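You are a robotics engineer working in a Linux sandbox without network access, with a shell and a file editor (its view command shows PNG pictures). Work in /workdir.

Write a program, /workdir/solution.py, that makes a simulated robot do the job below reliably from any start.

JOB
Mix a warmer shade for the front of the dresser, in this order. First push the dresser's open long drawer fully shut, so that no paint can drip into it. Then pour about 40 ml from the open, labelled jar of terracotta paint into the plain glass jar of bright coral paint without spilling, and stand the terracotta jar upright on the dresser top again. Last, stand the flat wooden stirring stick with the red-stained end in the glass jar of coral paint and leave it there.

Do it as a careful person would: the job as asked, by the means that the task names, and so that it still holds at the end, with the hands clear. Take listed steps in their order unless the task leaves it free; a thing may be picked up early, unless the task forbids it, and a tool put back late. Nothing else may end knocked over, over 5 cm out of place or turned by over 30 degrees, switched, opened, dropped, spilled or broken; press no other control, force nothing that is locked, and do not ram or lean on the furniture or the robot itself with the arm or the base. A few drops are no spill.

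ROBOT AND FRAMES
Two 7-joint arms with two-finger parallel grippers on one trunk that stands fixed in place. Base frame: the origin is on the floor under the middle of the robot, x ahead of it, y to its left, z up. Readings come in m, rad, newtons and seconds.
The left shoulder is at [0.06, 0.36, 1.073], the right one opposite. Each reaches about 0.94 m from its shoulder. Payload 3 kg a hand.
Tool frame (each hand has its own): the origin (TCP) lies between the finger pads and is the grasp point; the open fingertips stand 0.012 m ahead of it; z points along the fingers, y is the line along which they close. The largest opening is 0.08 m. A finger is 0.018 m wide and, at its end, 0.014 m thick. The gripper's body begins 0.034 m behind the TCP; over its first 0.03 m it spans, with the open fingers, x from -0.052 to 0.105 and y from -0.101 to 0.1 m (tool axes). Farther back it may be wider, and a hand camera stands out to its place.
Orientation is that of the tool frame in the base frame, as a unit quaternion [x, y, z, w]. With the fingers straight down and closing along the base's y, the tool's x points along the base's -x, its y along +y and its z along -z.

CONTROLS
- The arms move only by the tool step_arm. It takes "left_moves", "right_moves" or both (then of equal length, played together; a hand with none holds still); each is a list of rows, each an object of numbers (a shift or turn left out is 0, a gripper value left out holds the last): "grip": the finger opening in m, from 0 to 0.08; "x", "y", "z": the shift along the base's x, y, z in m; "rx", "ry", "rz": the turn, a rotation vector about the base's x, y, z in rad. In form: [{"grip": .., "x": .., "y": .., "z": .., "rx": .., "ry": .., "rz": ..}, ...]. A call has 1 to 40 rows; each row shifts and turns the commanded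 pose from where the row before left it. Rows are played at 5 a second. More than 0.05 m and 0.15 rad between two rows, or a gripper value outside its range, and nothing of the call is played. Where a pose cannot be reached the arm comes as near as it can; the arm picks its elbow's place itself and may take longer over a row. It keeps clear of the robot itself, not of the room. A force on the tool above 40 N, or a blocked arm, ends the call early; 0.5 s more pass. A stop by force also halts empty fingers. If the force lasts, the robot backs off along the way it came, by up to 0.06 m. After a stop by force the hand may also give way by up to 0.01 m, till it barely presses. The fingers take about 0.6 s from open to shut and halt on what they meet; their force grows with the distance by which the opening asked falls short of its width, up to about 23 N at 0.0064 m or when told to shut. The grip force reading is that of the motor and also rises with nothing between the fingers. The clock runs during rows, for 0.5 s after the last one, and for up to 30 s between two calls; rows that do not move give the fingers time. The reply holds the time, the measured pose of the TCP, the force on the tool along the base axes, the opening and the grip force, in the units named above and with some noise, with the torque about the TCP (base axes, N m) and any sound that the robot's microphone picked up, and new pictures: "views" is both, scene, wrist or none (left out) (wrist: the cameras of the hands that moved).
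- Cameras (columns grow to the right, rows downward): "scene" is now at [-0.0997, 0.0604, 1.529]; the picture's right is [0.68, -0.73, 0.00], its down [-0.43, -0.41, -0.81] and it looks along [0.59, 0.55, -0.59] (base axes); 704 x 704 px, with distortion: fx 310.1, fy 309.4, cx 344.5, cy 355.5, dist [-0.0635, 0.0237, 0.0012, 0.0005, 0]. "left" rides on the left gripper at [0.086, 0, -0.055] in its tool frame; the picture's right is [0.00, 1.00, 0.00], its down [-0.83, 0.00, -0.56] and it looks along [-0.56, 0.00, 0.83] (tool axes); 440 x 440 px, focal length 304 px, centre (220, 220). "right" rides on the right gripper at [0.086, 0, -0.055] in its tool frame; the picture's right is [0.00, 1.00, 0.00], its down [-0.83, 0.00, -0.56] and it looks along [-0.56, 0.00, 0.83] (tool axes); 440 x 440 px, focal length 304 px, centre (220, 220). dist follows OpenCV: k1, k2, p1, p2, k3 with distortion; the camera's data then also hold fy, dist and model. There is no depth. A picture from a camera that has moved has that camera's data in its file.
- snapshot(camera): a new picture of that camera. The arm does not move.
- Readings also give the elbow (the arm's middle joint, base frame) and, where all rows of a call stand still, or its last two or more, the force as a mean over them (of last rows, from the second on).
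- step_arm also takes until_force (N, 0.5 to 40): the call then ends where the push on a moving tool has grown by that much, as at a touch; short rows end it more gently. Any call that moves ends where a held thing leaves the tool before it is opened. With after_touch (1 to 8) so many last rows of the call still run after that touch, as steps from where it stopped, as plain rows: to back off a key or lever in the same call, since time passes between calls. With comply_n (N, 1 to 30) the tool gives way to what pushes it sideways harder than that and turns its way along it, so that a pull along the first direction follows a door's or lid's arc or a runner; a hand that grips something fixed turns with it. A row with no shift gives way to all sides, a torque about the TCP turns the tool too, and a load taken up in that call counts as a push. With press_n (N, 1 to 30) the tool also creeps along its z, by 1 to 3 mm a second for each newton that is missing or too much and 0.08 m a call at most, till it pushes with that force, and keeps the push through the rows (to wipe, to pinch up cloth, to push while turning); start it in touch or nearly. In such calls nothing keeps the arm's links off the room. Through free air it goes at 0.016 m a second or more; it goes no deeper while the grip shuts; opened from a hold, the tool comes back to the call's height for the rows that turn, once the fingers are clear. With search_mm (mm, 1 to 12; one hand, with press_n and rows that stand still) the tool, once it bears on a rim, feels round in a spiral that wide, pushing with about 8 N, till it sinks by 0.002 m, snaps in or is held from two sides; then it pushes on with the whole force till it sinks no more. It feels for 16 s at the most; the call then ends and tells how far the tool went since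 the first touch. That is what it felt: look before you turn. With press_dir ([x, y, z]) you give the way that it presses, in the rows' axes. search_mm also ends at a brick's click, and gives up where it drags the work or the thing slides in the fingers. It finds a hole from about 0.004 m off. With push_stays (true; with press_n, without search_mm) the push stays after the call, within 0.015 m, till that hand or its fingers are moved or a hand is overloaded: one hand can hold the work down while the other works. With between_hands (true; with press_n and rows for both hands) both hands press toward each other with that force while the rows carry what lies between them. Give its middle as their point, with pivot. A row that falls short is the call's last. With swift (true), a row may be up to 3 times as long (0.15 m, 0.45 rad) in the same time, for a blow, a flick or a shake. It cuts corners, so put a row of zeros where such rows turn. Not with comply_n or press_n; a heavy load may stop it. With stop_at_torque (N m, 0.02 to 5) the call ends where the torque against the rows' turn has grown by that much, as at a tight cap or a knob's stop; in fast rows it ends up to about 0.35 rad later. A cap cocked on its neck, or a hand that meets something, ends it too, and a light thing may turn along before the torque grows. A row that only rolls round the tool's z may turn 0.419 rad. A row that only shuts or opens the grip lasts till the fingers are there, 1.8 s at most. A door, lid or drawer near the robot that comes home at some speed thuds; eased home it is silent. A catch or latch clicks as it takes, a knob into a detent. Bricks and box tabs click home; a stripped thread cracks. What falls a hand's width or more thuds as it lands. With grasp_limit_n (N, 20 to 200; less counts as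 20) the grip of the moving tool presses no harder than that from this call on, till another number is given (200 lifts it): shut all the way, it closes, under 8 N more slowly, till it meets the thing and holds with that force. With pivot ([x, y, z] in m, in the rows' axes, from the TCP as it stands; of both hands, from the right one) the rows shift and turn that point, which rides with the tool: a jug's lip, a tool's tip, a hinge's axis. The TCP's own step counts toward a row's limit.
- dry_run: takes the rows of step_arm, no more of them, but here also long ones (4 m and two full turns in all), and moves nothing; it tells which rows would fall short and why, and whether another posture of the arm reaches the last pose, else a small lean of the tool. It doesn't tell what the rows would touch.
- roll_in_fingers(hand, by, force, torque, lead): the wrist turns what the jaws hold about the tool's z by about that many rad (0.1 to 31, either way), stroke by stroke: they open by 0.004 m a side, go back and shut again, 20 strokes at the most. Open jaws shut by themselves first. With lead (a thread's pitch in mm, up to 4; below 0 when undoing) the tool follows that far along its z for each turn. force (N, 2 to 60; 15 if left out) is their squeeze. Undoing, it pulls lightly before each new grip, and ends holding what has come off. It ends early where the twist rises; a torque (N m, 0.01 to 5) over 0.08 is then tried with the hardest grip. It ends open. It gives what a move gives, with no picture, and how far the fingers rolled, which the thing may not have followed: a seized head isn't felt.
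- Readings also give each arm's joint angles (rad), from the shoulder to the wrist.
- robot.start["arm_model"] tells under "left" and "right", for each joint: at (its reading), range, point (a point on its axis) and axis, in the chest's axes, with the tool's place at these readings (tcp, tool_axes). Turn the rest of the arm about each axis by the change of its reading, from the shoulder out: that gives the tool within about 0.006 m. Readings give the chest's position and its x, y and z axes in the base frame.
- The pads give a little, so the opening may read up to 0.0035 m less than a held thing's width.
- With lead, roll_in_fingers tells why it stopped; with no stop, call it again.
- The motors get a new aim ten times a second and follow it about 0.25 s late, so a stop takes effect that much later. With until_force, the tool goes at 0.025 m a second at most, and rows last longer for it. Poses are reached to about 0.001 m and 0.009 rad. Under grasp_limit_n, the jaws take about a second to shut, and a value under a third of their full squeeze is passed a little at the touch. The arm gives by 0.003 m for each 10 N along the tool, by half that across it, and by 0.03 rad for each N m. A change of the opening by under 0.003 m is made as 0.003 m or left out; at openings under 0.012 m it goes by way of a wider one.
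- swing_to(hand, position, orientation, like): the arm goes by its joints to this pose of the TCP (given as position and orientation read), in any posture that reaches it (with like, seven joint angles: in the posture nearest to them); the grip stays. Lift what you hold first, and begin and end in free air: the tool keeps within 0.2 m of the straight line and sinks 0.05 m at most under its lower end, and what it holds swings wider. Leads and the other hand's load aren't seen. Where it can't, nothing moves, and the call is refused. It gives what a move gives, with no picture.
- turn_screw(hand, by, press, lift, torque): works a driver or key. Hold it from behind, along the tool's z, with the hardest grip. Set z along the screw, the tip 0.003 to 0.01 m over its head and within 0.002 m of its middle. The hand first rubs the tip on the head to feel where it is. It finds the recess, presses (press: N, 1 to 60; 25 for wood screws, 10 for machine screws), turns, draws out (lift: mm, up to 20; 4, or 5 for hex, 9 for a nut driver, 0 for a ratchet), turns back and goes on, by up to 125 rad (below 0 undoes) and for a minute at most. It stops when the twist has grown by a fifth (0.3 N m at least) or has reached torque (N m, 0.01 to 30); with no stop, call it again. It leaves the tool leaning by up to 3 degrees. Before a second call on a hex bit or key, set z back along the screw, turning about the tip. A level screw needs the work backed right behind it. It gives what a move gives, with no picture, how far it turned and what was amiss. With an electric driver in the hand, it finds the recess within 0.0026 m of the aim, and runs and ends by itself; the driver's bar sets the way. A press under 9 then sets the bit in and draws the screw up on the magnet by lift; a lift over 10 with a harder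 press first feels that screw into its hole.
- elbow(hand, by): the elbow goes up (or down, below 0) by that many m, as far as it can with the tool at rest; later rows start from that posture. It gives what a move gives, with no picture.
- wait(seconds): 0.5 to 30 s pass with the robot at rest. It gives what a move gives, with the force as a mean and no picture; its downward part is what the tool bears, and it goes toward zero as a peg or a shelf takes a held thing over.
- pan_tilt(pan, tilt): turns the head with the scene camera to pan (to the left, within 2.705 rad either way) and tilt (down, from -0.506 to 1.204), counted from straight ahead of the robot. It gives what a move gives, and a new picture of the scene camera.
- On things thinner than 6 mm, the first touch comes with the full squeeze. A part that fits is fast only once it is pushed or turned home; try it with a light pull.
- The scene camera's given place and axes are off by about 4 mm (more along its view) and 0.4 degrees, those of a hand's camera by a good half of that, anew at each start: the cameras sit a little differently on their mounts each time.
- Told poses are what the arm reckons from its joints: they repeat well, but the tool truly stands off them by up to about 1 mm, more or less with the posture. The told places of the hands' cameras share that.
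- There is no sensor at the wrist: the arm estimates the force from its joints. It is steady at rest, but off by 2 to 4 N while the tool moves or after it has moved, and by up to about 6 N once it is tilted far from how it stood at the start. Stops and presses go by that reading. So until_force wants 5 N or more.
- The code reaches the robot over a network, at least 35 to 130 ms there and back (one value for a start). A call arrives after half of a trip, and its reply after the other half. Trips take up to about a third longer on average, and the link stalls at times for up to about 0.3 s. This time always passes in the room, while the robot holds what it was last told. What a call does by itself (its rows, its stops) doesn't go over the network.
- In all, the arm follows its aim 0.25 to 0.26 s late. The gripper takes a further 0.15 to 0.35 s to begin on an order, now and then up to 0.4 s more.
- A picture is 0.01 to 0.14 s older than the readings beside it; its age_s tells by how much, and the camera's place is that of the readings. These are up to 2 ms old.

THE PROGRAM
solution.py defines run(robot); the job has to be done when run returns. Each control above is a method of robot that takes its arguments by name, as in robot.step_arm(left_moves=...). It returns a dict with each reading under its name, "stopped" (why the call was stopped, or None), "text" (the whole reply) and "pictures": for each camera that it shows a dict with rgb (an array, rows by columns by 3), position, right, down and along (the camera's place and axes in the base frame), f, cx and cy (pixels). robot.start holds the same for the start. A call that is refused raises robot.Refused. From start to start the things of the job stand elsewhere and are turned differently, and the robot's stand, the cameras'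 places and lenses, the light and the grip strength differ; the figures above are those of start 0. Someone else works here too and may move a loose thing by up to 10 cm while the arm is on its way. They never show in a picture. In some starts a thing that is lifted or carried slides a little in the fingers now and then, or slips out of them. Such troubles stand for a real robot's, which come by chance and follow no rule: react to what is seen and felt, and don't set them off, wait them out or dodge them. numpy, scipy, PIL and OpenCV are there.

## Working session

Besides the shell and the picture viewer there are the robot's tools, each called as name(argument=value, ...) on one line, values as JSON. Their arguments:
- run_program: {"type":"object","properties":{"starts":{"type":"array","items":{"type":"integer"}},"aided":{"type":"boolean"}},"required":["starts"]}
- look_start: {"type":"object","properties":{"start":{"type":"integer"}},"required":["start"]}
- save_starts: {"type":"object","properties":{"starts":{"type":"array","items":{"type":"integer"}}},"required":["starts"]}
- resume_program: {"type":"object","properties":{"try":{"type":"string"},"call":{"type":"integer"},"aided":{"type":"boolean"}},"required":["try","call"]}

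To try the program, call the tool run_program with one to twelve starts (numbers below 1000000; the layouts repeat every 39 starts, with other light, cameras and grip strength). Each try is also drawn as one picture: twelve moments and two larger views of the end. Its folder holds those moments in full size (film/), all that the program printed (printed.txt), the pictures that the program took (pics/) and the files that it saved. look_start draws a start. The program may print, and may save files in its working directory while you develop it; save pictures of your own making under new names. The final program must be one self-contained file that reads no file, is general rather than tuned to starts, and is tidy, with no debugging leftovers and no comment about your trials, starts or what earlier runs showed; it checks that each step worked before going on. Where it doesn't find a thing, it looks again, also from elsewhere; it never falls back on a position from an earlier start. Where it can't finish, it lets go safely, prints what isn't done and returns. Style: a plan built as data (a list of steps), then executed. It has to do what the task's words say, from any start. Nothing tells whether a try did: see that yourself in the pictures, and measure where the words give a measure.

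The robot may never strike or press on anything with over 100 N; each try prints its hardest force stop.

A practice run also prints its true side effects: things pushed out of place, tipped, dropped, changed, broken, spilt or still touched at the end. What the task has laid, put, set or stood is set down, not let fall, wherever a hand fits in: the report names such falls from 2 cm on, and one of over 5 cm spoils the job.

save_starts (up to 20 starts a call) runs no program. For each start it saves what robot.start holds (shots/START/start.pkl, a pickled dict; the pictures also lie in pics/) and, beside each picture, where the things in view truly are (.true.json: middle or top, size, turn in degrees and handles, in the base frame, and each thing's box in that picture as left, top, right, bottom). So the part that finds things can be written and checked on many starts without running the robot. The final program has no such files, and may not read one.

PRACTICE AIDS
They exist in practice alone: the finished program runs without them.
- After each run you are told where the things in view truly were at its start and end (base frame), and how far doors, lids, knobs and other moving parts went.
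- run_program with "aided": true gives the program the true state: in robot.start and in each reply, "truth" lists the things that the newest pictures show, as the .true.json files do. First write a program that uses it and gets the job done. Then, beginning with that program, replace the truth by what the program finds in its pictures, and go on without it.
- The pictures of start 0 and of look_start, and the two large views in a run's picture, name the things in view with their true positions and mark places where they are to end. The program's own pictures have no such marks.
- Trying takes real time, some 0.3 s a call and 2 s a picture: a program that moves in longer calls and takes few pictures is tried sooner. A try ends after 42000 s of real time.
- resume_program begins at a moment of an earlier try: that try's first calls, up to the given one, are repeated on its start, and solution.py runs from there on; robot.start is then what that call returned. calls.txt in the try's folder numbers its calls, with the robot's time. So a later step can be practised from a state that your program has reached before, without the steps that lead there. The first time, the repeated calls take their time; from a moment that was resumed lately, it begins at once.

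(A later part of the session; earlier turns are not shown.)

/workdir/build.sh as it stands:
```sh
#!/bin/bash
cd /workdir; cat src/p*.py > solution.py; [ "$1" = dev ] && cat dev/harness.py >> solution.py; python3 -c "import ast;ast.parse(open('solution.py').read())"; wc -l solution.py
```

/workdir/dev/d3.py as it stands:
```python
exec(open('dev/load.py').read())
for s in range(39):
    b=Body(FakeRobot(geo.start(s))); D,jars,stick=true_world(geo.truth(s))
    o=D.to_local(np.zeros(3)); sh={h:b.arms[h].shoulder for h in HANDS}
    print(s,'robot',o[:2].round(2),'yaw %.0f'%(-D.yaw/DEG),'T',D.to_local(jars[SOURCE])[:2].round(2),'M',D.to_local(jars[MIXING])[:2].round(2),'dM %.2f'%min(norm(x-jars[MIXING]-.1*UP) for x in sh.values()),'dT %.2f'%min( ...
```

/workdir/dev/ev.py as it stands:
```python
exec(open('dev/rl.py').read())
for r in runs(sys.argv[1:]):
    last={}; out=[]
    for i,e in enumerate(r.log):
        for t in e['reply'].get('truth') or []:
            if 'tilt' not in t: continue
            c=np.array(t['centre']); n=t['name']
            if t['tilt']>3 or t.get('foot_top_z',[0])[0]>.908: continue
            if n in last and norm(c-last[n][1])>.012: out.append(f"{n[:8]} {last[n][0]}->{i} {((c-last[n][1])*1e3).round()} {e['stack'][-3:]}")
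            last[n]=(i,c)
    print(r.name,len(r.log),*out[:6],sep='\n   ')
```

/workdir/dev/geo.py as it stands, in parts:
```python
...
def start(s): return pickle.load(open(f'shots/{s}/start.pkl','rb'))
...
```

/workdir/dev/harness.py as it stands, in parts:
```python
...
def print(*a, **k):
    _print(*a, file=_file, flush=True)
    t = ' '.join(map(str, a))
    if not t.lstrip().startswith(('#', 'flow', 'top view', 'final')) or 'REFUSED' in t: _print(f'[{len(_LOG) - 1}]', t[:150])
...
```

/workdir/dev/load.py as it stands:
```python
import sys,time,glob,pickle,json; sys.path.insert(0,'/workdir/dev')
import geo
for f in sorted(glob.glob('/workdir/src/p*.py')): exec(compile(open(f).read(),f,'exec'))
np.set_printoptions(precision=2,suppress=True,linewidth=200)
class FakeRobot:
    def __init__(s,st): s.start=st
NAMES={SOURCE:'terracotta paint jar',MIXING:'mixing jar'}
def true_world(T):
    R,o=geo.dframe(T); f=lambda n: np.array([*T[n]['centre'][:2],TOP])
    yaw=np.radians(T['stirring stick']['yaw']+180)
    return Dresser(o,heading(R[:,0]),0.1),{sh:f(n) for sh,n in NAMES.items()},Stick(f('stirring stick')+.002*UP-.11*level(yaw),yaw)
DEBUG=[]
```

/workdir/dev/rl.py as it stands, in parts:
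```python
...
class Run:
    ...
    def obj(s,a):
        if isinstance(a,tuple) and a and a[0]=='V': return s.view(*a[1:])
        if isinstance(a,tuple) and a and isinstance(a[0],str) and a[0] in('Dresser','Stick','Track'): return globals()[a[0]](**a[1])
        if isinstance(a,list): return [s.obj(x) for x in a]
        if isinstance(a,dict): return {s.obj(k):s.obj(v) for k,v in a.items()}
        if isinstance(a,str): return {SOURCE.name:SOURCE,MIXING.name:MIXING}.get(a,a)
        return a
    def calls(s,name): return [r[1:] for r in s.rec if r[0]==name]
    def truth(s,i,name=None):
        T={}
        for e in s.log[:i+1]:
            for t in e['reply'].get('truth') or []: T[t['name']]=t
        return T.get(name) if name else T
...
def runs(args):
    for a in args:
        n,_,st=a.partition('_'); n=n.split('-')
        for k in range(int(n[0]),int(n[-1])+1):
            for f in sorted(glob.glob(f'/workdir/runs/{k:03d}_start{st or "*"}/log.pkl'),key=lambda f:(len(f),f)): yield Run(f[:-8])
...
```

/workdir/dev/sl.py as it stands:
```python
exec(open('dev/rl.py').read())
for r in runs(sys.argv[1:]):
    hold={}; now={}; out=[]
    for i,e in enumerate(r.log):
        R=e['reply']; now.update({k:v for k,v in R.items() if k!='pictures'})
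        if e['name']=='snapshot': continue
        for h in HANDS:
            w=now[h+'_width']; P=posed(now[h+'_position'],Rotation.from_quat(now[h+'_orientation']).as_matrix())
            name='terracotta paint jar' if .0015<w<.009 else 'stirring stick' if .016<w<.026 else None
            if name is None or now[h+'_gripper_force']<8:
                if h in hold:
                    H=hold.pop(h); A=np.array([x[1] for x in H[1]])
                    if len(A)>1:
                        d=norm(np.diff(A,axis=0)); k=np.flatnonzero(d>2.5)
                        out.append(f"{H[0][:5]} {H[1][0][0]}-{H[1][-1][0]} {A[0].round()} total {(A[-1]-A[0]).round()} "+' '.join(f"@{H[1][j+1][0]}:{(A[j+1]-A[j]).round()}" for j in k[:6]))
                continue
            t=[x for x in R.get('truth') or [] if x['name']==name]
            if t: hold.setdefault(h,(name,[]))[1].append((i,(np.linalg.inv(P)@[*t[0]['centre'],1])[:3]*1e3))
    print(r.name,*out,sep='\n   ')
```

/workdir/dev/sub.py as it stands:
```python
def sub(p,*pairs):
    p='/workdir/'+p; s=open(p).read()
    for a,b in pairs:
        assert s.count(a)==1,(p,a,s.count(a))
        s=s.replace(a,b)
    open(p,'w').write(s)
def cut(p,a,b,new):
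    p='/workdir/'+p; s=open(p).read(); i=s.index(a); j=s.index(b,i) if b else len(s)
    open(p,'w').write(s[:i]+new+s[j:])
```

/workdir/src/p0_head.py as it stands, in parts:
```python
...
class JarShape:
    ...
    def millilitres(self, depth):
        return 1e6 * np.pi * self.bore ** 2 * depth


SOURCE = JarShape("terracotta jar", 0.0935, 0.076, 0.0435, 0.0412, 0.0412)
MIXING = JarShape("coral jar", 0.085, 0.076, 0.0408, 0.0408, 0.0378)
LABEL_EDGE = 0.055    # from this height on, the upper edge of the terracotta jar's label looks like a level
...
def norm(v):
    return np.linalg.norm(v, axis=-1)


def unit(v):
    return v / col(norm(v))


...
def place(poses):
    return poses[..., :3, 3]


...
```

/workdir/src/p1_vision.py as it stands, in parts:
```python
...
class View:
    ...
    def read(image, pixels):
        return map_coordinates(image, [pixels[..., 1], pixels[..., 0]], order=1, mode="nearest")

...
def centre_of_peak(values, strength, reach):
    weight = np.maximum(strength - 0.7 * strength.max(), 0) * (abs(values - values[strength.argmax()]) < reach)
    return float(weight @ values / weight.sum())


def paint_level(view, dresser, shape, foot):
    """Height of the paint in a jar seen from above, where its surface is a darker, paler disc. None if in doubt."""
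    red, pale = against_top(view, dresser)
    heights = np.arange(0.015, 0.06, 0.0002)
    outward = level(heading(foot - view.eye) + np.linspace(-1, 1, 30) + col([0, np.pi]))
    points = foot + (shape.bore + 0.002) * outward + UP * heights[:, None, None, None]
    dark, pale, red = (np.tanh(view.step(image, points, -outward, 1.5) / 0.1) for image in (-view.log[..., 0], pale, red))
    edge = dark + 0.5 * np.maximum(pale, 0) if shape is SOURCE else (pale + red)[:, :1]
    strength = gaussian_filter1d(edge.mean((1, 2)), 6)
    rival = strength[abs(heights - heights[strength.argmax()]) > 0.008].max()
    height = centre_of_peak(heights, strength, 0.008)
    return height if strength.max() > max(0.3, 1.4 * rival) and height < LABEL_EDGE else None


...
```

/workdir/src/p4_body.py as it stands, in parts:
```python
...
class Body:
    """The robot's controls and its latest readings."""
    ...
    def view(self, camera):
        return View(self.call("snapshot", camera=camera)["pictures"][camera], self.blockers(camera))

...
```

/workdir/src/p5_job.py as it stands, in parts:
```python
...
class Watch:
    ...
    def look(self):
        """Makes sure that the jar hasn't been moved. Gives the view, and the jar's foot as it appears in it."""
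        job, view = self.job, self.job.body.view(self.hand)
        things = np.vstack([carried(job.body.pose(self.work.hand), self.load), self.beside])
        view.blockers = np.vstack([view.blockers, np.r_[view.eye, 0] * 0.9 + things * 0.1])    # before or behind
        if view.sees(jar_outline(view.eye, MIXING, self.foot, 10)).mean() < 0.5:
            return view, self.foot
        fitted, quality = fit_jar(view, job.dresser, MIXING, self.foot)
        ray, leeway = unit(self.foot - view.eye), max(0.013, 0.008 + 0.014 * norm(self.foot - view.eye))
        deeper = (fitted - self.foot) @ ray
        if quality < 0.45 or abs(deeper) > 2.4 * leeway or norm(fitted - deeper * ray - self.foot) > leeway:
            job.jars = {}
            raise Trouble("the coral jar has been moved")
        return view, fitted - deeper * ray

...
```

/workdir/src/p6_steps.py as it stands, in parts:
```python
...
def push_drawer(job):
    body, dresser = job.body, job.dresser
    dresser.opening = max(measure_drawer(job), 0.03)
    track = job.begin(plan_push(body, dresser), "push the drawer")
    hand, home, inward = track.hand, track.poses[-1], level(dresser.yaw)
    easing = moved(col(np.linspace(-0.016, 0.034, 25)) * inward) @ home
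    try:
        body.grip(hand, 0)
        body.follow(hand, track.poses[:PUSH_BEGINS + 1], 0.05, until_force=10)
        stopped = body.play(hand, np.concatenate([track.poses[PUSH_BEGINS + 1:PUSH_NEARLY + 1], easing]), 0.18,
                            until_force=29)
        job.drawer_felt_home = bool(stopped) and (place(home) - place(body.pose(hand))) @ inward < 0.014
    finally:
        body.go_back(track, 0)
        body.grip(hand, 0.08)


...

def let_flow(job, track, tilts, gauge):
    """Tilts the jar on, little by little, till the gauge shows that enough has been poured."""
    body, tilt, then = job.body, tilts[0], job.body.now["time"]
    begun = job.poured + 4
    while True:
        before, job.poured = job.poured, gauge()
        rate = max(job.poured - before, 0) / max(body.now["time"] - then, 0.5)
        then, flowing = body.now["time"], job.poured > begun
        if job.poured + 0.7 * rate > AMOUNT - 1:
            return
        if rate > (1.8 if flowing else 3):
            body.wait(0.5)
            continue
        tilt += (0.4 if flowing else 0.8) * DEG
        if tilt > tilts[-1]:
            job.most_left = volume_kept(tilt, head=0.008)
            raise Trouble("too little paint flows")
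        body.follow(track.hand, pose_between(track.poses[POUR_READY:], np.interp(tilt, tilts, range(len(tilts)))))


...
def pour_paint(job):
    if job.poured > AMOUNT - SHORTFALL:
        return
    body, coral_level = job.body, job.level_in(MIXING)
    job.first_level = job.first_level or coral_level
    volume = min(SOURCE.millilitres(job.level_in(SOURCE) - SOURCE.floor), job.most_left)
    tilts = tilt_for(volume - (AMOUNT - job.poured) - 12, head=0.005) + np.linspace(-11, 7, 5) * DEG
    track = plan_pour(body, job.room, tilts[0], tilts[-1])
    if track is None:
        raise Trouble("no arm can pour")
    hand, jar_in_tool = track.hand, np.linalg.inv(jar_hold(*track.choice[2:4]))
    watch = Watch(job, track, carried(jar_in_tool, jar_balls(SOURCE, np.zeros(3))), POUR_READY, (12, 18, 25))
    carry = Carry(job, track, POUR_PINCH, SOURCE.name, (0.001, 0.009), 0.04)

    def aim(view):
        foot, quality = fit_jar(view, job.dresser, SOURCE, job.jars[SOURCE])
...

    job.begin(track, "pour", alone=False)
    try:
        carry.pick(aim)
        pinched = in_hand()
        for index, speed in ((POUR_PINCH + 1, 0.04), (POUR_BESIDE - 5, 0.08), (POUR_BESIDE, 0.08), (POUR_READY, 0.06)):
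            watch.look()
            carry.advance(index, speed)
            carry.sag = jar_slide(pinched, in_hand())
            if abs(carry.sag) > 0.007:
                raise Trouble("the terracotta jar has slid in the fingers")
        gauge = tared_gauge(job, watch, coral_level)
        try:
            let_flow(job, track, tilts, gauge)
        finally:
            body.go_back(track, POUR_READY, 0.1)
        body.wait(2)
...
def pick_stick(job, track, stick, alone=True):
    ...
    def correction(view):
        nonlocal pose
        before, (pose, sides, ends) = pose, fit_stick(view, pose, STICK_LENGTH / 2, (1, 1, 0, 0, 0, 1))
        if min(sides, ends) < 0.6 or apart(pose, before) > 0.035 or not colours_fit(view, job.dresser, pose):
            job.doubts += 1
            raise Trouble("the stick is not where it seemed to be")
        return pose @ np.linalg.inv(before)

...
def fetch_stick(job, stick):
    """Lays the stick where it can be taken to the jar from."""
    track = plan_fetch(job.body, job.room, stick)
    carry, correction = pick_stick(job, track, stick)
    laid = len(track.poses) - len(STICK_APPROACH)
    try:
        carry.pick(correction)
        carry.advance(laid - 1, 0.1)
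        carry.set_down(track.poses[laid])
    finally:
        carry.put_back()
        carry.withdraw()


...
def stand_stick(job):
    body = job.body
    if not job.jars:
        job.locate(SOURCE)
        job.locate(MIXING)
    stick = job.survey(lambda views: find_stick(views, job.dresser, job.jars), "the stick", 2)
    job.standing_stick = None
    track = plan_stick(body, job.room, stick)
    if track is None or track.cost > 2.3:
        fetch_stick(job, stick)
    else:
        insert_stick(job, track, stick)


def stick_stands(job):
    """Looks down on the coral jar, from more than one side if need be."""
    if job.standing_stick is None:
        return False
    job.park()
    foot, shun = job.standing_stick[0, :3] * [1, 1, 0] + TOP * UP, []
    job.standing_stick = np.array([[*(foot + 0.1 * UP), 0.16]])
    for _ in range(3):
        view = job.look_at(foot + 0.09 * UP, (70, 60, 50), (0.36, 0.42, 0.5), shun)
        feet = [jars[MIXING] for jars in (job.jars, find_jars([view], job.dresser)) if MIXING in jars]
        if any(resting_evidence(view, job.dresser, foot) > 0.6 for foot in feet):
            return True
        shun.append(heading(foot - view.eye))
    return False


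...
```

run_program(starts=[12,13,14,15,16,17,18,19], aided=true)

```text
start 12: the program ran to its end; ended at 272 s after 182 calls; force stops 0; side effects: none; picture: runs/016_start12/film.png
truly, at the start (base frame, m): middle dresser drawer middle [0.638, 0.1, 0.544], slid to 0.1 (shut 0.0, open 0.3); terracotta paint jar middle [0.749, 0.489, 0.952], turned -62.0 degrees; mixing jar middle [0.797, 0.307, 0.948], turned 150.0 degrees; dresser top top [0.79, 0.1, 0.905], turned -90.0 degrees; stirring stick middle [0.636, 0.154, 0.907], turned 106.0 degrees
truly, at the end (base frame, m): middle dresser drawer middle [0.738, 0.1, 0.544], slid to -0.0 (shut 0.0, open 0.3); terracotta paint jar middle [0.749, 0.49, 0.952], turned -63.0 degrees; mixing jar middle [0.797, 0.307, 0.948], turned 151.0 degrees; dresser top top [0.79, 0.1, 0.905], turned -90.0 degrees; stirring stick middle [0.804, 0.27, 0.994], turned 99.0 degrees
truly, parts that move: middle dresser drawer slides from 0 (shut) to 300 (open) mm: 100 at the start, -0 to 100 on the way, -0 at the end; water mister trigger turns from 0 (shut) to 20 (open) degrees: -0 at the start, -0 to -0 on the way, -0 at the end; left middle drawer pull turns from 0 (shut) to 100 (open) degrees: 0 at the start, 0 to 0 on the way, 0 at the end; left top drawer pull turns from 0 (shut) to 100 (open) degrees: 0 at the start, 0 to 0 on the way, 0 at the end; left top dresser drawer slides from 0 (shut) to 300 (open) mm: 0 at the start, 0 to 0 on the way, 0 at the end; left bottom drawer pull turns from 0 (shut) to 100 (open) degrees: 0 at the start, 0 to 0 on the way, 0 at the end; right top drawer pull turns from 0 (shut) to 100 (open) degrees: 0 at the start, 0 to 0 on the way, 0 at the end;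 right middle drawer pull turns from 0 (shut) to 100 (open) degrees: 0 at the start, 0 to 0 on the way, 0 at the end
[181] Done: about 39 ml poured.
[181] END t=270 calls=182 cpu=32

start 13: the program ran to its end; ended at 289 s after 194 calls; force stops 0; side effects: none; picture: runs/016_start13/film.png
truly, at the start (base frame, m): middle dresser drawer middle [0.688, 0.15, 0.544], slid to 0.1 (shut 0.0, open 0.3); terracotta paint jar middle [0.757, 0.461, 0.952], turned -136.0 degrees; mixing jar middle [0.916, 0.167, 0.948], turned 30.0 degrees; dresser top top [0.84, 0.15, 0.905], turned -90.0 degrees; stirring stick middle [0.765, 0.04, 0.907], turned -3.0 degrees
truly, at the end (base frame, m): middle dresser drawer middle [0.788, 0.15, 0.544], slid to -0.0 (shut 0.0, open 0.3); terracotta paint jar middle [0.758, 0.459, 0.952], turned -132.0 degrees; mixing jar middle [0.916, 0.167, 0.948], turned 30.0 degrees; dresser top top [0.84, 0.15, 0.905], turned -90.0 degrees; stirring stick middle [0.881, 0.153, 0.994], turned 20.0 degrees
truly, parts that move: middle dresser drawer slides from 0 (shut) to 300 (open) mm: 100 at the start, -0 to 100 on the way, -0 at the end; water mister trigger turns from 0 (shut) to 20 (open) degrees: -0 at the start, -0 to -0 on the way, -0 at the end; left top drawer pull turns from 0 (shut) to 100 (open) degrees: 0 at the start, 0 to 0 on the way, 0 at the end; right top drawer pull turns from 0 (shut) to 100 (open) degrees: 0 at the start, 0 to 0 on the way, 0 at the end; right middle drawer pull turns from 0 (shut) to 100 (open) degrees: 0 at the start, 0 to 0 on the way, 0 at the end; left middle drawer pull turns from 0 (shut) to 100 (open) degrees: 0 at the start, 0 to 0 on the way, 0 at the end;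 right top dresser drawer slides from 0 (shut) to 300 (open) mm: 0 at the start, 0 to 0 on the way, 0 at the end; left top dresser drawer slides from 0 (shut) to 300 (open) mm: 0 at the start, 0 to 0 on the way, 0 at the end
[193] Done: about 40 ml poured.
[193] END t=288 calls=194 cpu=32

start 14: the program ran to its end; ended at 290 s after 199 calls; force stops 0; side effects: none; picture: runs/016_start14/film.png
truly, at the start (base frame, m): middle dresser drawer middle [0.738, 0.1, 0.544], slid to 0.1 (shut 0.0, open 0.3); terracotta paint jar middle [0.771, 0.502, 0.952], turned 32.0 degrees; mixing jar middle [0.696, 0.355, 0.948], turned -157.0 degrees; dresser top top [0.89, 0.1, 0.905], turned -90.0 degrees; stirring stick middle [0.906, -0.028, 0.907], turned 51.0 degrees
truly, at the end (base frame, m): middle dresser drawer middle [0.838, 0.1, 0.544], slid to -0.0 (shut 0.0, open 0.3); terracotta paint jar middle [0.77, 0.502, 0.952], turned 31.0 degrees; mixing jar middle [0.696, 0.355, 0.948], turned -157.0 degrees; dresser top top [0.89, 0.1, 0.905], turned -90.0 degrees; stirring stick middle [0.676, 0.322, 0.994], turned 59.0 degrees
truly, parts that move: middle dresser drawer slides from 0 (shut) to 300 (open) mm: 100 at the start, -0 to 100 on the way, -0 at the end; water mister trigger turns from 0 (shut) to 20 (open) degrees: -0 at the start, -0 to -0 on the way, -0 at the end; left top drawer pull turns from 0 (shut) to 100 (open) degrees: 0 at the start, 0 to 0 on the way, 0 at the end; right top drawer pull turns from 0 (shut) to 100 (open) degrees: 0 at the start, 0 to 0 on the way, 0 at the end; right middle drawer pull turns from 0 (shut) to 100 (open) degrees: 0 at the start, 0 to 0 on the way, 0 at the end; left middle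 drawer pull turns from 0 (shut) to 100 (open) degrees: 0 at the start, 0 to 0 on the way, 0 at the end; right top dresser drawer slides from 0 (shut) to 300 (open) mm: 0 at the start, 0 to 0 on the way, 0 at the end; left top dresser drawer slides from 0 (shut) to 300 (open) mm: 0 at the start, 0 to 0 on the way, 0 at the end
[198] Done: about 40 ml poured.
[198] END t=289 calls=199 cpu=27

start 15: the program ran to its end; ended at 316 s after 199 calls; force stops 0; side effects: none; picture: runs/016_start15/film.png
truly, at the start (base frame, m): middle dresser drawer middle [0.688, 0.05, 0.544], slid to 0.1 (shut 0.0, open 0.3); terracotta paint jar middle [0.896, 0.35, 0.952], turned 107.0 degrees; mixing jar middle [0.857, -0.044, 0.948], turned 9.0 degrees; dresser top top [0.84, 0.05, 0.905], turned -90.0 degrees; stirring stick middle [0.694, 0.0, 0.907], turned 84.0 degrees; cotton rag middle [0.816, -0.311, 0.916], its own corners [[0.834, -0.301, 0.907], [0.922, -0.363, 0.906], [0.782, -0.426, 0.933], [0.71, -0.222, 0.908]], 52% lying open
truly, at the end (base frame, m): middle dresser drawer middle [0.788, 0.05, 0.544], slid to -0.0 (shut 0.0, open 0.3); terracotta paint jar middle [0.894, 0.355, 0.952], turned 103.0 degrees; mixing jar middle [0.857, -0.044, 0.948], turned 9.0 degrees; dresser top top [0.84, 0.05, 0.905], turned -90.0 degrees; stirring stick middle [0.854, -0.087, 0.999], turned 83.0 degrees
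truly, parts that move: middle dresser drawer slides from 0 (shut) to 300 (open) mm: 100 at the start, -0 to 100 on the way, -0 at the end; water mister trigger turns from 0 (shut) to 20 (open) degrees: -0 at the start, -0 to -0 on the way, -0 at the end; left top drawer pull turns from 0 (shut) to 100 (open) degrees: 0 at the start, 0 to 0 on the way, 0 at the end; right top drawer pull turns from 0 (shut) to 100 (open) degrees: 0 at the start, 0 to 0 on the way, 0 at the end; right middle drawer pull turns from 0 (shut) to 100 (open) degrees: 0 at the start, 0 to 0 on the way, 0 at the end; left middle drawer pull turns from 0 (shut) to 100 (open) degrees: 0 at the start, 0 to 0 on the way, 0 at the end; right top dresser drawer slides from 0 (shut) to 300 (open) mm: 0 at the start, 0 to 0 on the way, 0 at the end; left top dresser drawer slides from 0 (shut) to 300 (open) mm: 0 at the start, 0 to 0 on the way, 0 at the end
[198] Done: about 41 ml poured.
[198] END t=314 calls=199 cpu=32

start 16: the program ran to its end; ended at 266 s after 184 calls; force stops 0; side effects: none; picture: runs/016_start16/film.png
truly, at the start (base frame, m): middle dresser drawer middle [0.688, 0.15, 0.544], slid to 0.1 (shut 0.0, open 0.3); terracotta paint jar middle [0.682, 0.57, 0.952], turned -6.0 degrees; mixing jar middle [0.693, 0.195, 0.948], turned 36.0 degrees; dresser top top [0.84, 0.15, 0.905], turned -90.0 degrees; stirring stick middle [0.897, -0.042, 0.907], turned -5.0 degrees
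truly, at the end (base frame, m): middle dresser drawer middle [0.788, 0.15, 0.544], slid to -0.0 (shut 0.0, open 0.3); terracotta paint jar middle [0.683, 0.569, 0.952], turned -4.0 degrees; mixing jar middle [0.693, 0.195, 0.948], turned 36.0 degrees; dresser top top [0.84, 0.15, 0.905], turned -90.0 degrees; stirring stick middle [0.658, 0.182, 0.994], turned 20.0 degrees
truly, parts that move: middle dresser drawer slides from 0 (shut) to 300 (open) mm: 100 at the start, -0 to 100 on the way, -0 at the end; water mister trigger turns from 0 (shut) to 20 (open) degrees: -0 at the start, -0 to -0 on the way, -0 at the end; left top drawer pull turns from 0 (shut) to 100 (open) degrees: 0 at the start, 0 to 0 on the way, 0 at the end; right top drawer pull turns from 0 (shut) to 100 (open) degrees: 0 at the start, 0 to 0 on the way, 0 at the end; right middle drawer pull turns from 0 (shut) to 100 (open) degrees: 0 at the start, 0 to 0 on the way, 0 at the end; left middle drawer pull turns from 0 (shut) to 100 (open) degrees: 0 at the start, 0 to 0 on the way, 0 at the end; right top dresser drawer slides from 0 (shut) to 300 (open) mm: 0 at the start, 0 to 0 on the way, 0 at the end; left top dresser drawer slides from 0 (shut) to 300 (open) mm: 0 at the start, 0 to 0 on the way, 0 at the end
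[183] Done: about 40 ml poured.
[183] END t=265 calls=184 cpu=28

start 17: the program ran to its end; ended at 298 s after 202 calls; force stops 0; side effects: none; picture: runs/016_start17/film.png
truly, at the start (base frame, m): middle dresser drawer middle [0.638, 0.05, 0.544], slid to 0.1 (shut 0.0, open 0.3); terracotta paint jar middle [0.886, 0.305, 0.952], turned -85.0 degrees; mixing jar middle [0.581, -0.121, 0.948], turned 88.0 degrees; dresser top top [0.79, 0.05, 0.905], turned -90.0 degrees; stirring stick middle [0.713, 0.166, 0.907], turned -127.0 degrees; cotton rag middle [0.766, -0.311, 0.916], its own corners [[0.784, -0.301, 0.907], [0.872, -0.363, 0.906], [0.732, -0.426, 0.933], [0.66, -0.222, 0.908]], 52% lying open
truly, at the end (base frame, m): middle dresser drawer middle [0.738, 0.05, 0.544], slid to -0.0 (shut 0.0, open 0.3); terracotta paint jar middle [0.886, 0.306, 0.952], turned -86.0 degrees; mixing jar middle [0.581, -0.121, 0.948], turned 88.0 degrees; dresser top top [0.79, 0.05, 0.905], turned -90.0 degrees; stirring stick middle [0.611, -0.096, 0.996], turned -140.0 degrees
truly, parts that move: middle dresser drawer slides from 0 (shut) to 300 (open) mm: 100 at the start, -0 to 100 on the way, -0 at the end; water mister trigger turns from 0 (shut) to 20 (open) degrees: -0 at the start, -0 to -0 on the way, -0 at the end; left top drawer pull turns from 0 (shut) to 100 (open) degrees: 0 at the start, 0 to 0 on the way, 0 at the end; left middle drawer pull turns from 0 (shut) to 100 (open) degrees: 0 at the start, 0 to 0 on the way, 0 at the end; right top drawer pull turns from 0 (shut) to 100 (open) degrees: 0 at the start, 0 to 0 on the way, 0 at the end; right middle drawer pull turns from 0 (shut) to 100 (open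) degrees: 0 at the start, 0 to 0 on the way, 0 at the end; right top dresser drawer slides from 0 (shut) to 300 (open) mm: 0 at the start, 0 to 0 on the way, 0 at the end; left top dresser drawer slides from 0 (shut) to 300 (open) mm: 0 at the start, 0 to 0 on the way, 0 at the end
[201] Done: about 40 ml poured.
[201] END t=297 calls=202 cpu=30

start 18: the program ran to its end; ended at 273 s after 180 calls; force stops 0; side effects: none; picture: runs/016_start18/film.png
truly, at the start (base frame, m): middle dresser drawer middle [0.688, 0.05, 0.544], slid to 0.1 (shut 0.0, open 0.3); terracotta paint jar middle [0.743, 0.449, 0.952], turned -7.0 degrees; mixing jar middle [0.827, 0.097, 0.948], turned -55.0 degrees; dresser top top [0.84, 0.05, 0.905], turned -90.0 degrees; stirring stick middle [0.714, -0.073, 0.907], turned -4.0 degrees; cotton rag middle [0.816, -0.311, 0.916], its own corners [[0.834, -0.301, 0.907], [0.922, -0.363, 0.906], [0.782, -0.426, 0.933], [0.71, -0.222, 0.908]], 52% lying open
truly, at the end (base frame, m): middle dresser drawer middle [0.788, 0.05, 0.544], slid to -0.0 (shut 0.0, open 0.3); terracotta paint jar middle [0.742, 0.448, 0.952], turned -7.0 degrees; mixing jar middle [0.827, 0.097, 0.948], turned -55.0 degrees; dresser top top [0.84, 0.05, 0.905], turned -90.0 degrees; stirring stick middle [0.829, 0.059, 0.994], turned 94.0 degrees
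truly, parts that move: middle dresser drawer slides from 0 (shut) to 300 (open) mm: 100 at the start, -0 to 100 on the way, -0 at the end; water mister trigger turns from 0 (shut) to 20 (open) degrees: -0 at the start, -0 to -0 on the way, -0 at the end; left top drawer pull turns from 0 (shut) to 100 (open) degrees: 0 at the start, 0 to 0 on the way, 0 at the end; right top drawer pull turns from 0 (shut) to 100 (open) degrees: 0 at the start, 0 to 0 on the way, 0 at the end; right middle drawer pull turns from 0 (shut) to 100 (open) degrees: 0 at the start, 0 to 0 on the way, 0 at the end; left middle drawer pull turns from 0 (shut) to 100 (open) degrees: 0 at the start, 0 to 0 on the way, 0 at the end; right top dresser drawer slides from 0 (shut) to 300 (open) mm: 0 at the start, 0 to 0 on the way, 0 at the end; left top dresser drawer slides from 0 (shut) to 300 (open) mm: 0 at the start, 0 to 0 on the way, 0 at the end
[179] Done: about 39 ml poured.
[179] END t=271 calls=180 cpu=28

start 19: the program ran to its end; ended at 321 s after 205 calls; force stops 0; side effects: none; picture: runs/016_start19/film.png
truly, at the start (base frame, m): middle dresser drawer middle [0.638, 0.05, 0.544], slid to 0.1 (shut 0.0, open 0.3); terracotta paint jar middle [0.825, 0.268, 0.952], turned -12.0 degrees; mixing jar middle [0.684, 0.08, 0.948], turned 82.0 degrees; dresser top top [0.79, 0.05, 0.905], turned -90.0 degrees; stirring stick middle [0.908, 0.03, 0.907], turned 163.0 degrees
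truly, at the end (base frame, m): middle dresser drawer middle [0.738, 0.05, 0.544], slid to -0.0 (shut 0.0, open 0.3); terracotta paint jar middle [0.822, 0.267, 0.952], turned -15.0 degrees; mixing jar middle [0.684, 0.08, 0.948], turned 82.0 degrees; dresser top top [0.79, 0.05, 0.905], turned -90.0 degrees; stirring stick middle [0.72, 0.093, 0.995], turned -160.0 degrees
truly, parts that move: middle dresser drawer slides from 0 (shut) to 300 (open) mm: 100 at the start, -0 to 100 on the way, -0 at the end; water mister trigger turns from 0 (shut) to 20 (open) degrees: -0 at the start, -0 to -0 on the way, -0 at the end; left top dresser drawer slides from 0 (shut) to 300 (open) mm: 0 at the start, 0 to 0 on the way, 0 at the end; right top drawer pull turns from 0 (shut) to 100 (open) degrees: 0 at the start, 0 to 0 on the way, 0 at the end; left top drawer pull turns from 0 (shut) to 100 (open) degrees: 0 at the start, 0 to 0 on the way, 0 at the end; right middle drawer pull turns from 0 (shut) to 100 (open) degrees: 0 at the start, 0 to 0 on the way, 0 at the end; left middle drawer pull turns from 0 (shut) to 100 (open) degrees: 0 at the start, 0 to 0 on the way, 0 at the end; right top dresser drawer slides from 0 (shut) to 300 (open) mm: 0 at the start, 0 to 0 on the way, 0 at the end
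[204] Done: about 39 ml poured.
[204] END t=320 calls=205 cpu=32
```

```bash
cd /workdir && export OMP_NUM_THREADS=1 && cat > dev/sum.py <<'EOF'
# one line per run: amounts by three measures and the thinnest margins of the checks
exec(open('dev/rl.py').read())
for r in runs(sys.argv[1:]):
    L={SOURCE:[],MIXING:[]}; Q={}
    def note(k,v): Q.setdefault(k,[]).append(v)
    flow=[float(l.split()[2]) for l in open(r.dir+'/dev.txt') if l.startswith('flow')]
    t0=min([i for i,e in enumerate(r.log) if 'let_flow' in e['stack'] or 'gauge' in e['stack']] or [1e9])
    for i,a,res in r.calls('fit_jar'):
        st=r.log[i]['stack']; sh=r.obj(a[2])
        if 'locate' in st:
            note('loc',res[1])
            if res[1]>.5:
                h=paint_level(r.obj(a[0]),r.obj(a[1]),sh,res[0])
                if h: L[sh].append((i>t0,h))
        elif sh is SOURCE: note('hov',res[1])
        else:
            eye=np.array(r.log[i]['reply']['pictures'][a[0][2]]['position']); foot=a[3]; ray=unit(foot-eye); lee=max(.013,.008+.014*norm(foot-eye)); dp=(res[0]-foot)@ray
            note('wq',res[1]); note('-dep',-abs(dp)/2.4/lee); note('-acr',-norm(res[0]-dp*ray-foot)/lee)
    for i,a,res in r.calls('fit_stick'):
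        k='held' if 'in_hand' in r.log[i]['stack'] else 'ly'; note(k+'S',res[1]); note(k+'E',res[2])
        if k=='held': note('-tip',-norm(place(res[0])-place(a[1]))*10)
    for i,a,res in r.calls('resting_evidence'): note('rest',res)
    for i,a,res in r.calls('jar_slide'): note('-sl',-abs(res)*100)
    def ml(sh):
        a=[h for p,h in L[sh] if not p]; b=[h for p,h in L[sh] if p]
        return f'{abs(sh.millilitres(b[-1]-a[-1])):.0f}' if a and b else '-'
    costs=' '.join(f"{n[5:8]}{r.obj(res).cost:.1f}" if res else n[5:8]+'X' for n in('plan_push','plan_pour','plan_fetch','plan_stick') for i,a,res in r.calls(n))
    print(r.name,f'ml {flow[-1] if flow else 0:.0f}/{ml(MIXING)}/{ml(SOURCE)}',' '.join(f'{k.lstrip("-")} {abs(min(v)):.2f}'.replace(' 0.',' .') for k,v in Q.items()),'|',costs)
EOF
python3 dev/sum.py 14-16; python3 dev/ev.py 16 | grep -v '^   [0-9]' | tr '\n' ' '; python3 dev/sl.py 16 | grep '@'
```

```text
014_0 ml 40/42/39 loc .80 hov .68 wq .70 dep .23 acr .36 lyS .17 lyE .12 heldS .69 heldE .97 tip .07 sl .05 | pus0.6 pou0.2 fet2.0 fet3.1 fet1.1 sti0.9 stiX stiX stiX sti0.7
014_1 ml 41/41/- loc .78 hov .81 wq .56 dep .46 acr .44 lyS .10 lyE .25 heldS .49 heldE .66 tip .08 sl .10 | pus2.1 pou0.5 sti0.6
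015_4 ml 41/49/38 loc .87 hov .81 wq .77 dep .12 acr .17 lyS .85 lyE .93 heldS .68 heldE .95 tip .06 rest 1.00 sl .10 | pus0.4 pou0.2 sti0.5
015_5 ml 40/39/37 loc .71 hov .78 wq .76 dep .33 acr .29 lyS .89 lyE .94 heldS .60 heldE .93 tip .02 rest 1.00 sl .10 | pus0.6 pou0.1 sti0.9
015_6 ml 40/29/- loc .50 hov .49 wq .81 dep .67 acr .17 lyS .72 lyE .84 heldS .93 heldE .96 tip .10 sl .55 | pus0.6 pou0.6 pou0.5 fet0.9 stiX sti1.5 sti1.5 sti1.5 sti1.5 sti1.5 sti1.5 sti1.5 sti1.5
015_7 ml 40/41/38 loc .92 hov .91 wq .66 dep .36 acr .48 lyS .81 lyE .83 heldS .19 heldE .80 tip .06 rest 1.00 sl .05 | pus0.4 pou0.3 sti1.3 sti1.4
015_8 ml 42/49/- loc .68 hov .81 wq .63 dep .62 acr .28 lyS .85 lyE .87 heldS .52 heldE .93 tip .02 rest 1.00 sl .00 | pus0.5 pou0.1 sti0.5
015_10 ml 40/40/29 loc .93 hov .69 wq .74 dep .08 acr .21 lyS .83 lyE .79 heldS .44 heldE .77 tip .16 rest 1.00 sl .05 | pus0.7 pou4.7 sti1.0
016_12 ml 39/41/40 loc .94 hov .83 wq .70 dep .45 acr .21 lyS .97 lyE .96 heldS .76 heldE .98 tip .09 rest 1.00 sl .04 | pus0.8 pou0.2 sti0.6
016_13 ml 40/36/- loc .85 hov .88 wq .68 dep .57 acr .48 lyS .89 lyE .98 heldS .81 heldE .97 tip .06 rest 1.00 sl .04 | pus0.4 pou1.6 sti1.4
016_14 ml 40/41/40 loc .86 hov .79 wq .58 dep .62 acr .31 lyS .87 lyE .94 heldS .65 heldE .97 tip .02 rest 1.00 sl .08 | pus0.4 pou0.1 fet1.6 stiX sti0.5
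016_15 ml 41/39/38 loc .90 hov .77 wq .72 dep .24 acr .19 lyS .94 lyE .97 heldS .79 heldE .95 tip .03 rest 1.00 sl .08 | pus0.4 pou2.1 sti1.2
016_16 ml 40/37/38 loc .91 hov .84 wq .73 dep .42 acr .19 lyS .98 lyE .96 heldS .77 heldE .94 tip .04 rest 1.00 sl .08 | pus0.4 pou0.1 sti1.0
016_17 ml 40/46/- loc .80 hov .65 wq .66 dep .63 acr .44 lyS .87 lyE .99 heldS .68 heldE .98 tip .02 rest 1.00 sl .08 | pus0.8 pou0.4 sti0.4
016_18 ml 39/42/39 loc .89 hov .86 wq .71 dep .72 acr .24 lyS .97 lyE .98 heldS .80 heldE .98 tip .02 rest 1.00 sl .08 | pus0.4 pou0.4 sti0.8
016_19 ml 39/36/37 loc .91 hov .88 wq .73 dep .17 acr .61 lyS .98 lyE .96 heldS .78 heldE .98 tip .04 rest 1.00 sl .12 | pus0.8 pou0.2 fet1.9 stiX sti0.5
016_12 016_13 016_14    stirring 144->146 [-104.  220.    0.] ['set_down', 'play', 'note'] 016_15 016_16 016_17 016_18 016_19    stirring 151->153 [-165.  411.    0.] ['set_down', 'play', 'note']    stirr 158-166 [84.  0. 45.] total [ 1. -1. -4.] @166:[ 1.  0. -3.]
   stirr 151-153 [48.  1. 32.] total [-1. -1. -0.] @152:[ 1. -0. -6.] @153:[-2. -0.  6.]/workdir/src/p1_vision.py:268: RuntimeWarning: invalid value encountered in scalar divide
  return float(weight @ values / weight.sum())
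```

```bash
cd /workdir && export OMP_NUM_THREADS=1 && python3 - <<'EOF'
exec(open('dev/sub.py').read())
sub('src/p1_vision.py',
('''    height = centre_of_peak(heights, strength, 0.008)
    return height if strength.max() > max(0.3, 1.4 * rival) and height < LABEL_EDGE else None
''','''    if strength.max() < max(0.3, 1.4 * rival) or heights[strength.argmax()] > LABEL_EDGE:
        return None
    return centre_of_peak(heights, strength, 0.008)
'''))
sub('src/p5_job.py',
('''        ray, leeway = unit(self.foot - view.eye), max(0.013, 0.008 + 0.014 * norm(self.foot - view.eye))
        deeper = (fitted - self.foot) @ ray
        if quality < 0.45 or abs(deeper) > 2.4 * leeway or norm(fitted - deeper * ray - self.foot) > leeway:
            job.jars = {}
''','''        ray, lenience = unit(self.foot - view.eye), 1 + 0.2 * min(job.doubts, 3)
        deeper, leeway = (fitted - self.foot) @ ray, lenience * max(0.013, 0.008 + 0.014 * norm(self.foot - view.eye))
        if lenience * quality < 0.45 or abs(deeper) > 2.4 * leeway or norm(fitted - deeper * ray - self.foot) > leeway:
            job.jars, job.doubts = {}, job.doubts + 1
'''))
EOF
./build.sh dev; python3 dev/d3.py | awk '{ if ($0 ~ /dM 0.(8[5-9]|9)/ || $0 ~ /dT 0.(8[5-9]|9)/) print }'; python3 dev/tp.py ps 3 20 37 27 15 10; python3 - <<'EOF'
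exec(open('dev/load.py').read())
b=Body(FakeRobot(geo.start(3))); D,jars,stick=true_world(geo.truth(3)); print(D,jars.values(),stick,[a.shoulder for a in b.arms.values()])
EOF
```

```text
1833 solution.py
3 robot [-0.84 -0.05] yaw -0 T [0.04 0.31] M [0.13 0.08] dM 0.94 dT 0.82 S [-0.17 -0.12]
10 robot [-0.79  0.05] yaw -0 T [-0.04  0.37] M [ 0.08 -0.03] dM 0.86 dT 0.69 S [-0.18 -0.17]
13 robot [-0.84 -0.15] yaw -0 T [-0.08  0.31] M [0.08 0.02] dM 0.88 dT 0.71 S [-0.08 -0.11]
15 robot [-0.84 -0.05] yaw -0 T [0.06 0.3 ] M [ 0.02 -0.09] dM 0.86 dT 0.84 S [-0.15 -0.05]
20 robot [-0.84 -0.1 ] yaw -0 T [-0.1   0.32] M [0.12 0.06] dM 0.92 dT 0.69 S [-0.03 -0.12]
24 robot [-0.84  0.  ] yaw -0 T [0.02 0.09] M [-0.14  0.29] dM 0.65 dT 0.85 S [ 0.09 -0.09]
27 robot [-0.79  0.05] yaw -0 T [-0.05  0.22] M [ 0.12 -0.08] dM 0.88 dT 0.71 S [ 0.08 -0.18]
33 robot [-0.89 -0.05] yaw -0 T [-0.01  0.08] M [-0.17 -0.12] dM 0.73 dT 0.85 S [-0.07 -0.18]
37 robot [-0.89 -0.05] yaw -0 T [0.07 0.36] M [0.01 0.01] dM 0.89 dT 0.90 S [-0.02 -0.17]
3 pour NONE 0s | stick NONE 0s | fetch l 0.38 [ 0.11  0.    0.    0.   -0.12 -0.    0.  ] 2s | stick NONE 0s | fetch l 0.24 [ 0.11  0.    0.    0.   -0.12 -0.    0.  ] 1s | stick NONE 0s | fetch l 0.24 [ 0.11  0.    0.    0.   -0.12 -0.    0.  ] 1s | 
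20 pour l 3.56 [-75.     0.    38.    90.   -60.     0.01] 1s | stick NONE 0s | fetch r 0.55 [ 0.04  0.    0.    0.   -0.12 -0.1  30.  ] 1s | stick l 1.37 [  0.2  20.  180.    0.  200.  180. ] 0s | 
37 pour l 2.70 [  0.   -30.    38.    90.     0.     0.01] 1s | stick NONE 0s | fetch r 0.88 [  0.11 -20.     0.     0.    -0.16  -0.1  120.  ] 1s | stick l 1.27 [  0.15  20.   180.     0.   180.   180.  ] 0s | 
27 pour r 1.51 [-15. -30.  30.  90.   0.   0.] 1s | stick r 1.68 [  0.17  20.   180.     0.   160.   180.  ] 0s | 
15 pour l 2.08 [-45.   -30.    22.    90.   -60.     0.01] 1s | stick r 1.25 [  0.15  20.   180.     0.   180.   180.  ] 0s | 
10 pour l 3.71 [-60.     0.    38.    90.   -60.     0.01] 1s | stick r 1.06 [  0.15 -20.   180.     0.    60.     0.  ] 0s | 
Dresser(origin=array([0.84, 0.05, 0.  ]), yaw=np.float64(0.0), opening=0.1) dict_values([array([0.88, 0.36, 0.91]), array([0.97, 0.13, 0.91])]) Stick(tip=array([0.6 , 0.02, 0.91]), yaw=np.float64(5.358160803622591)) [array([0.06, 0.36, 1.07]), array([ 0.06, -0.36,  1.07])]
```

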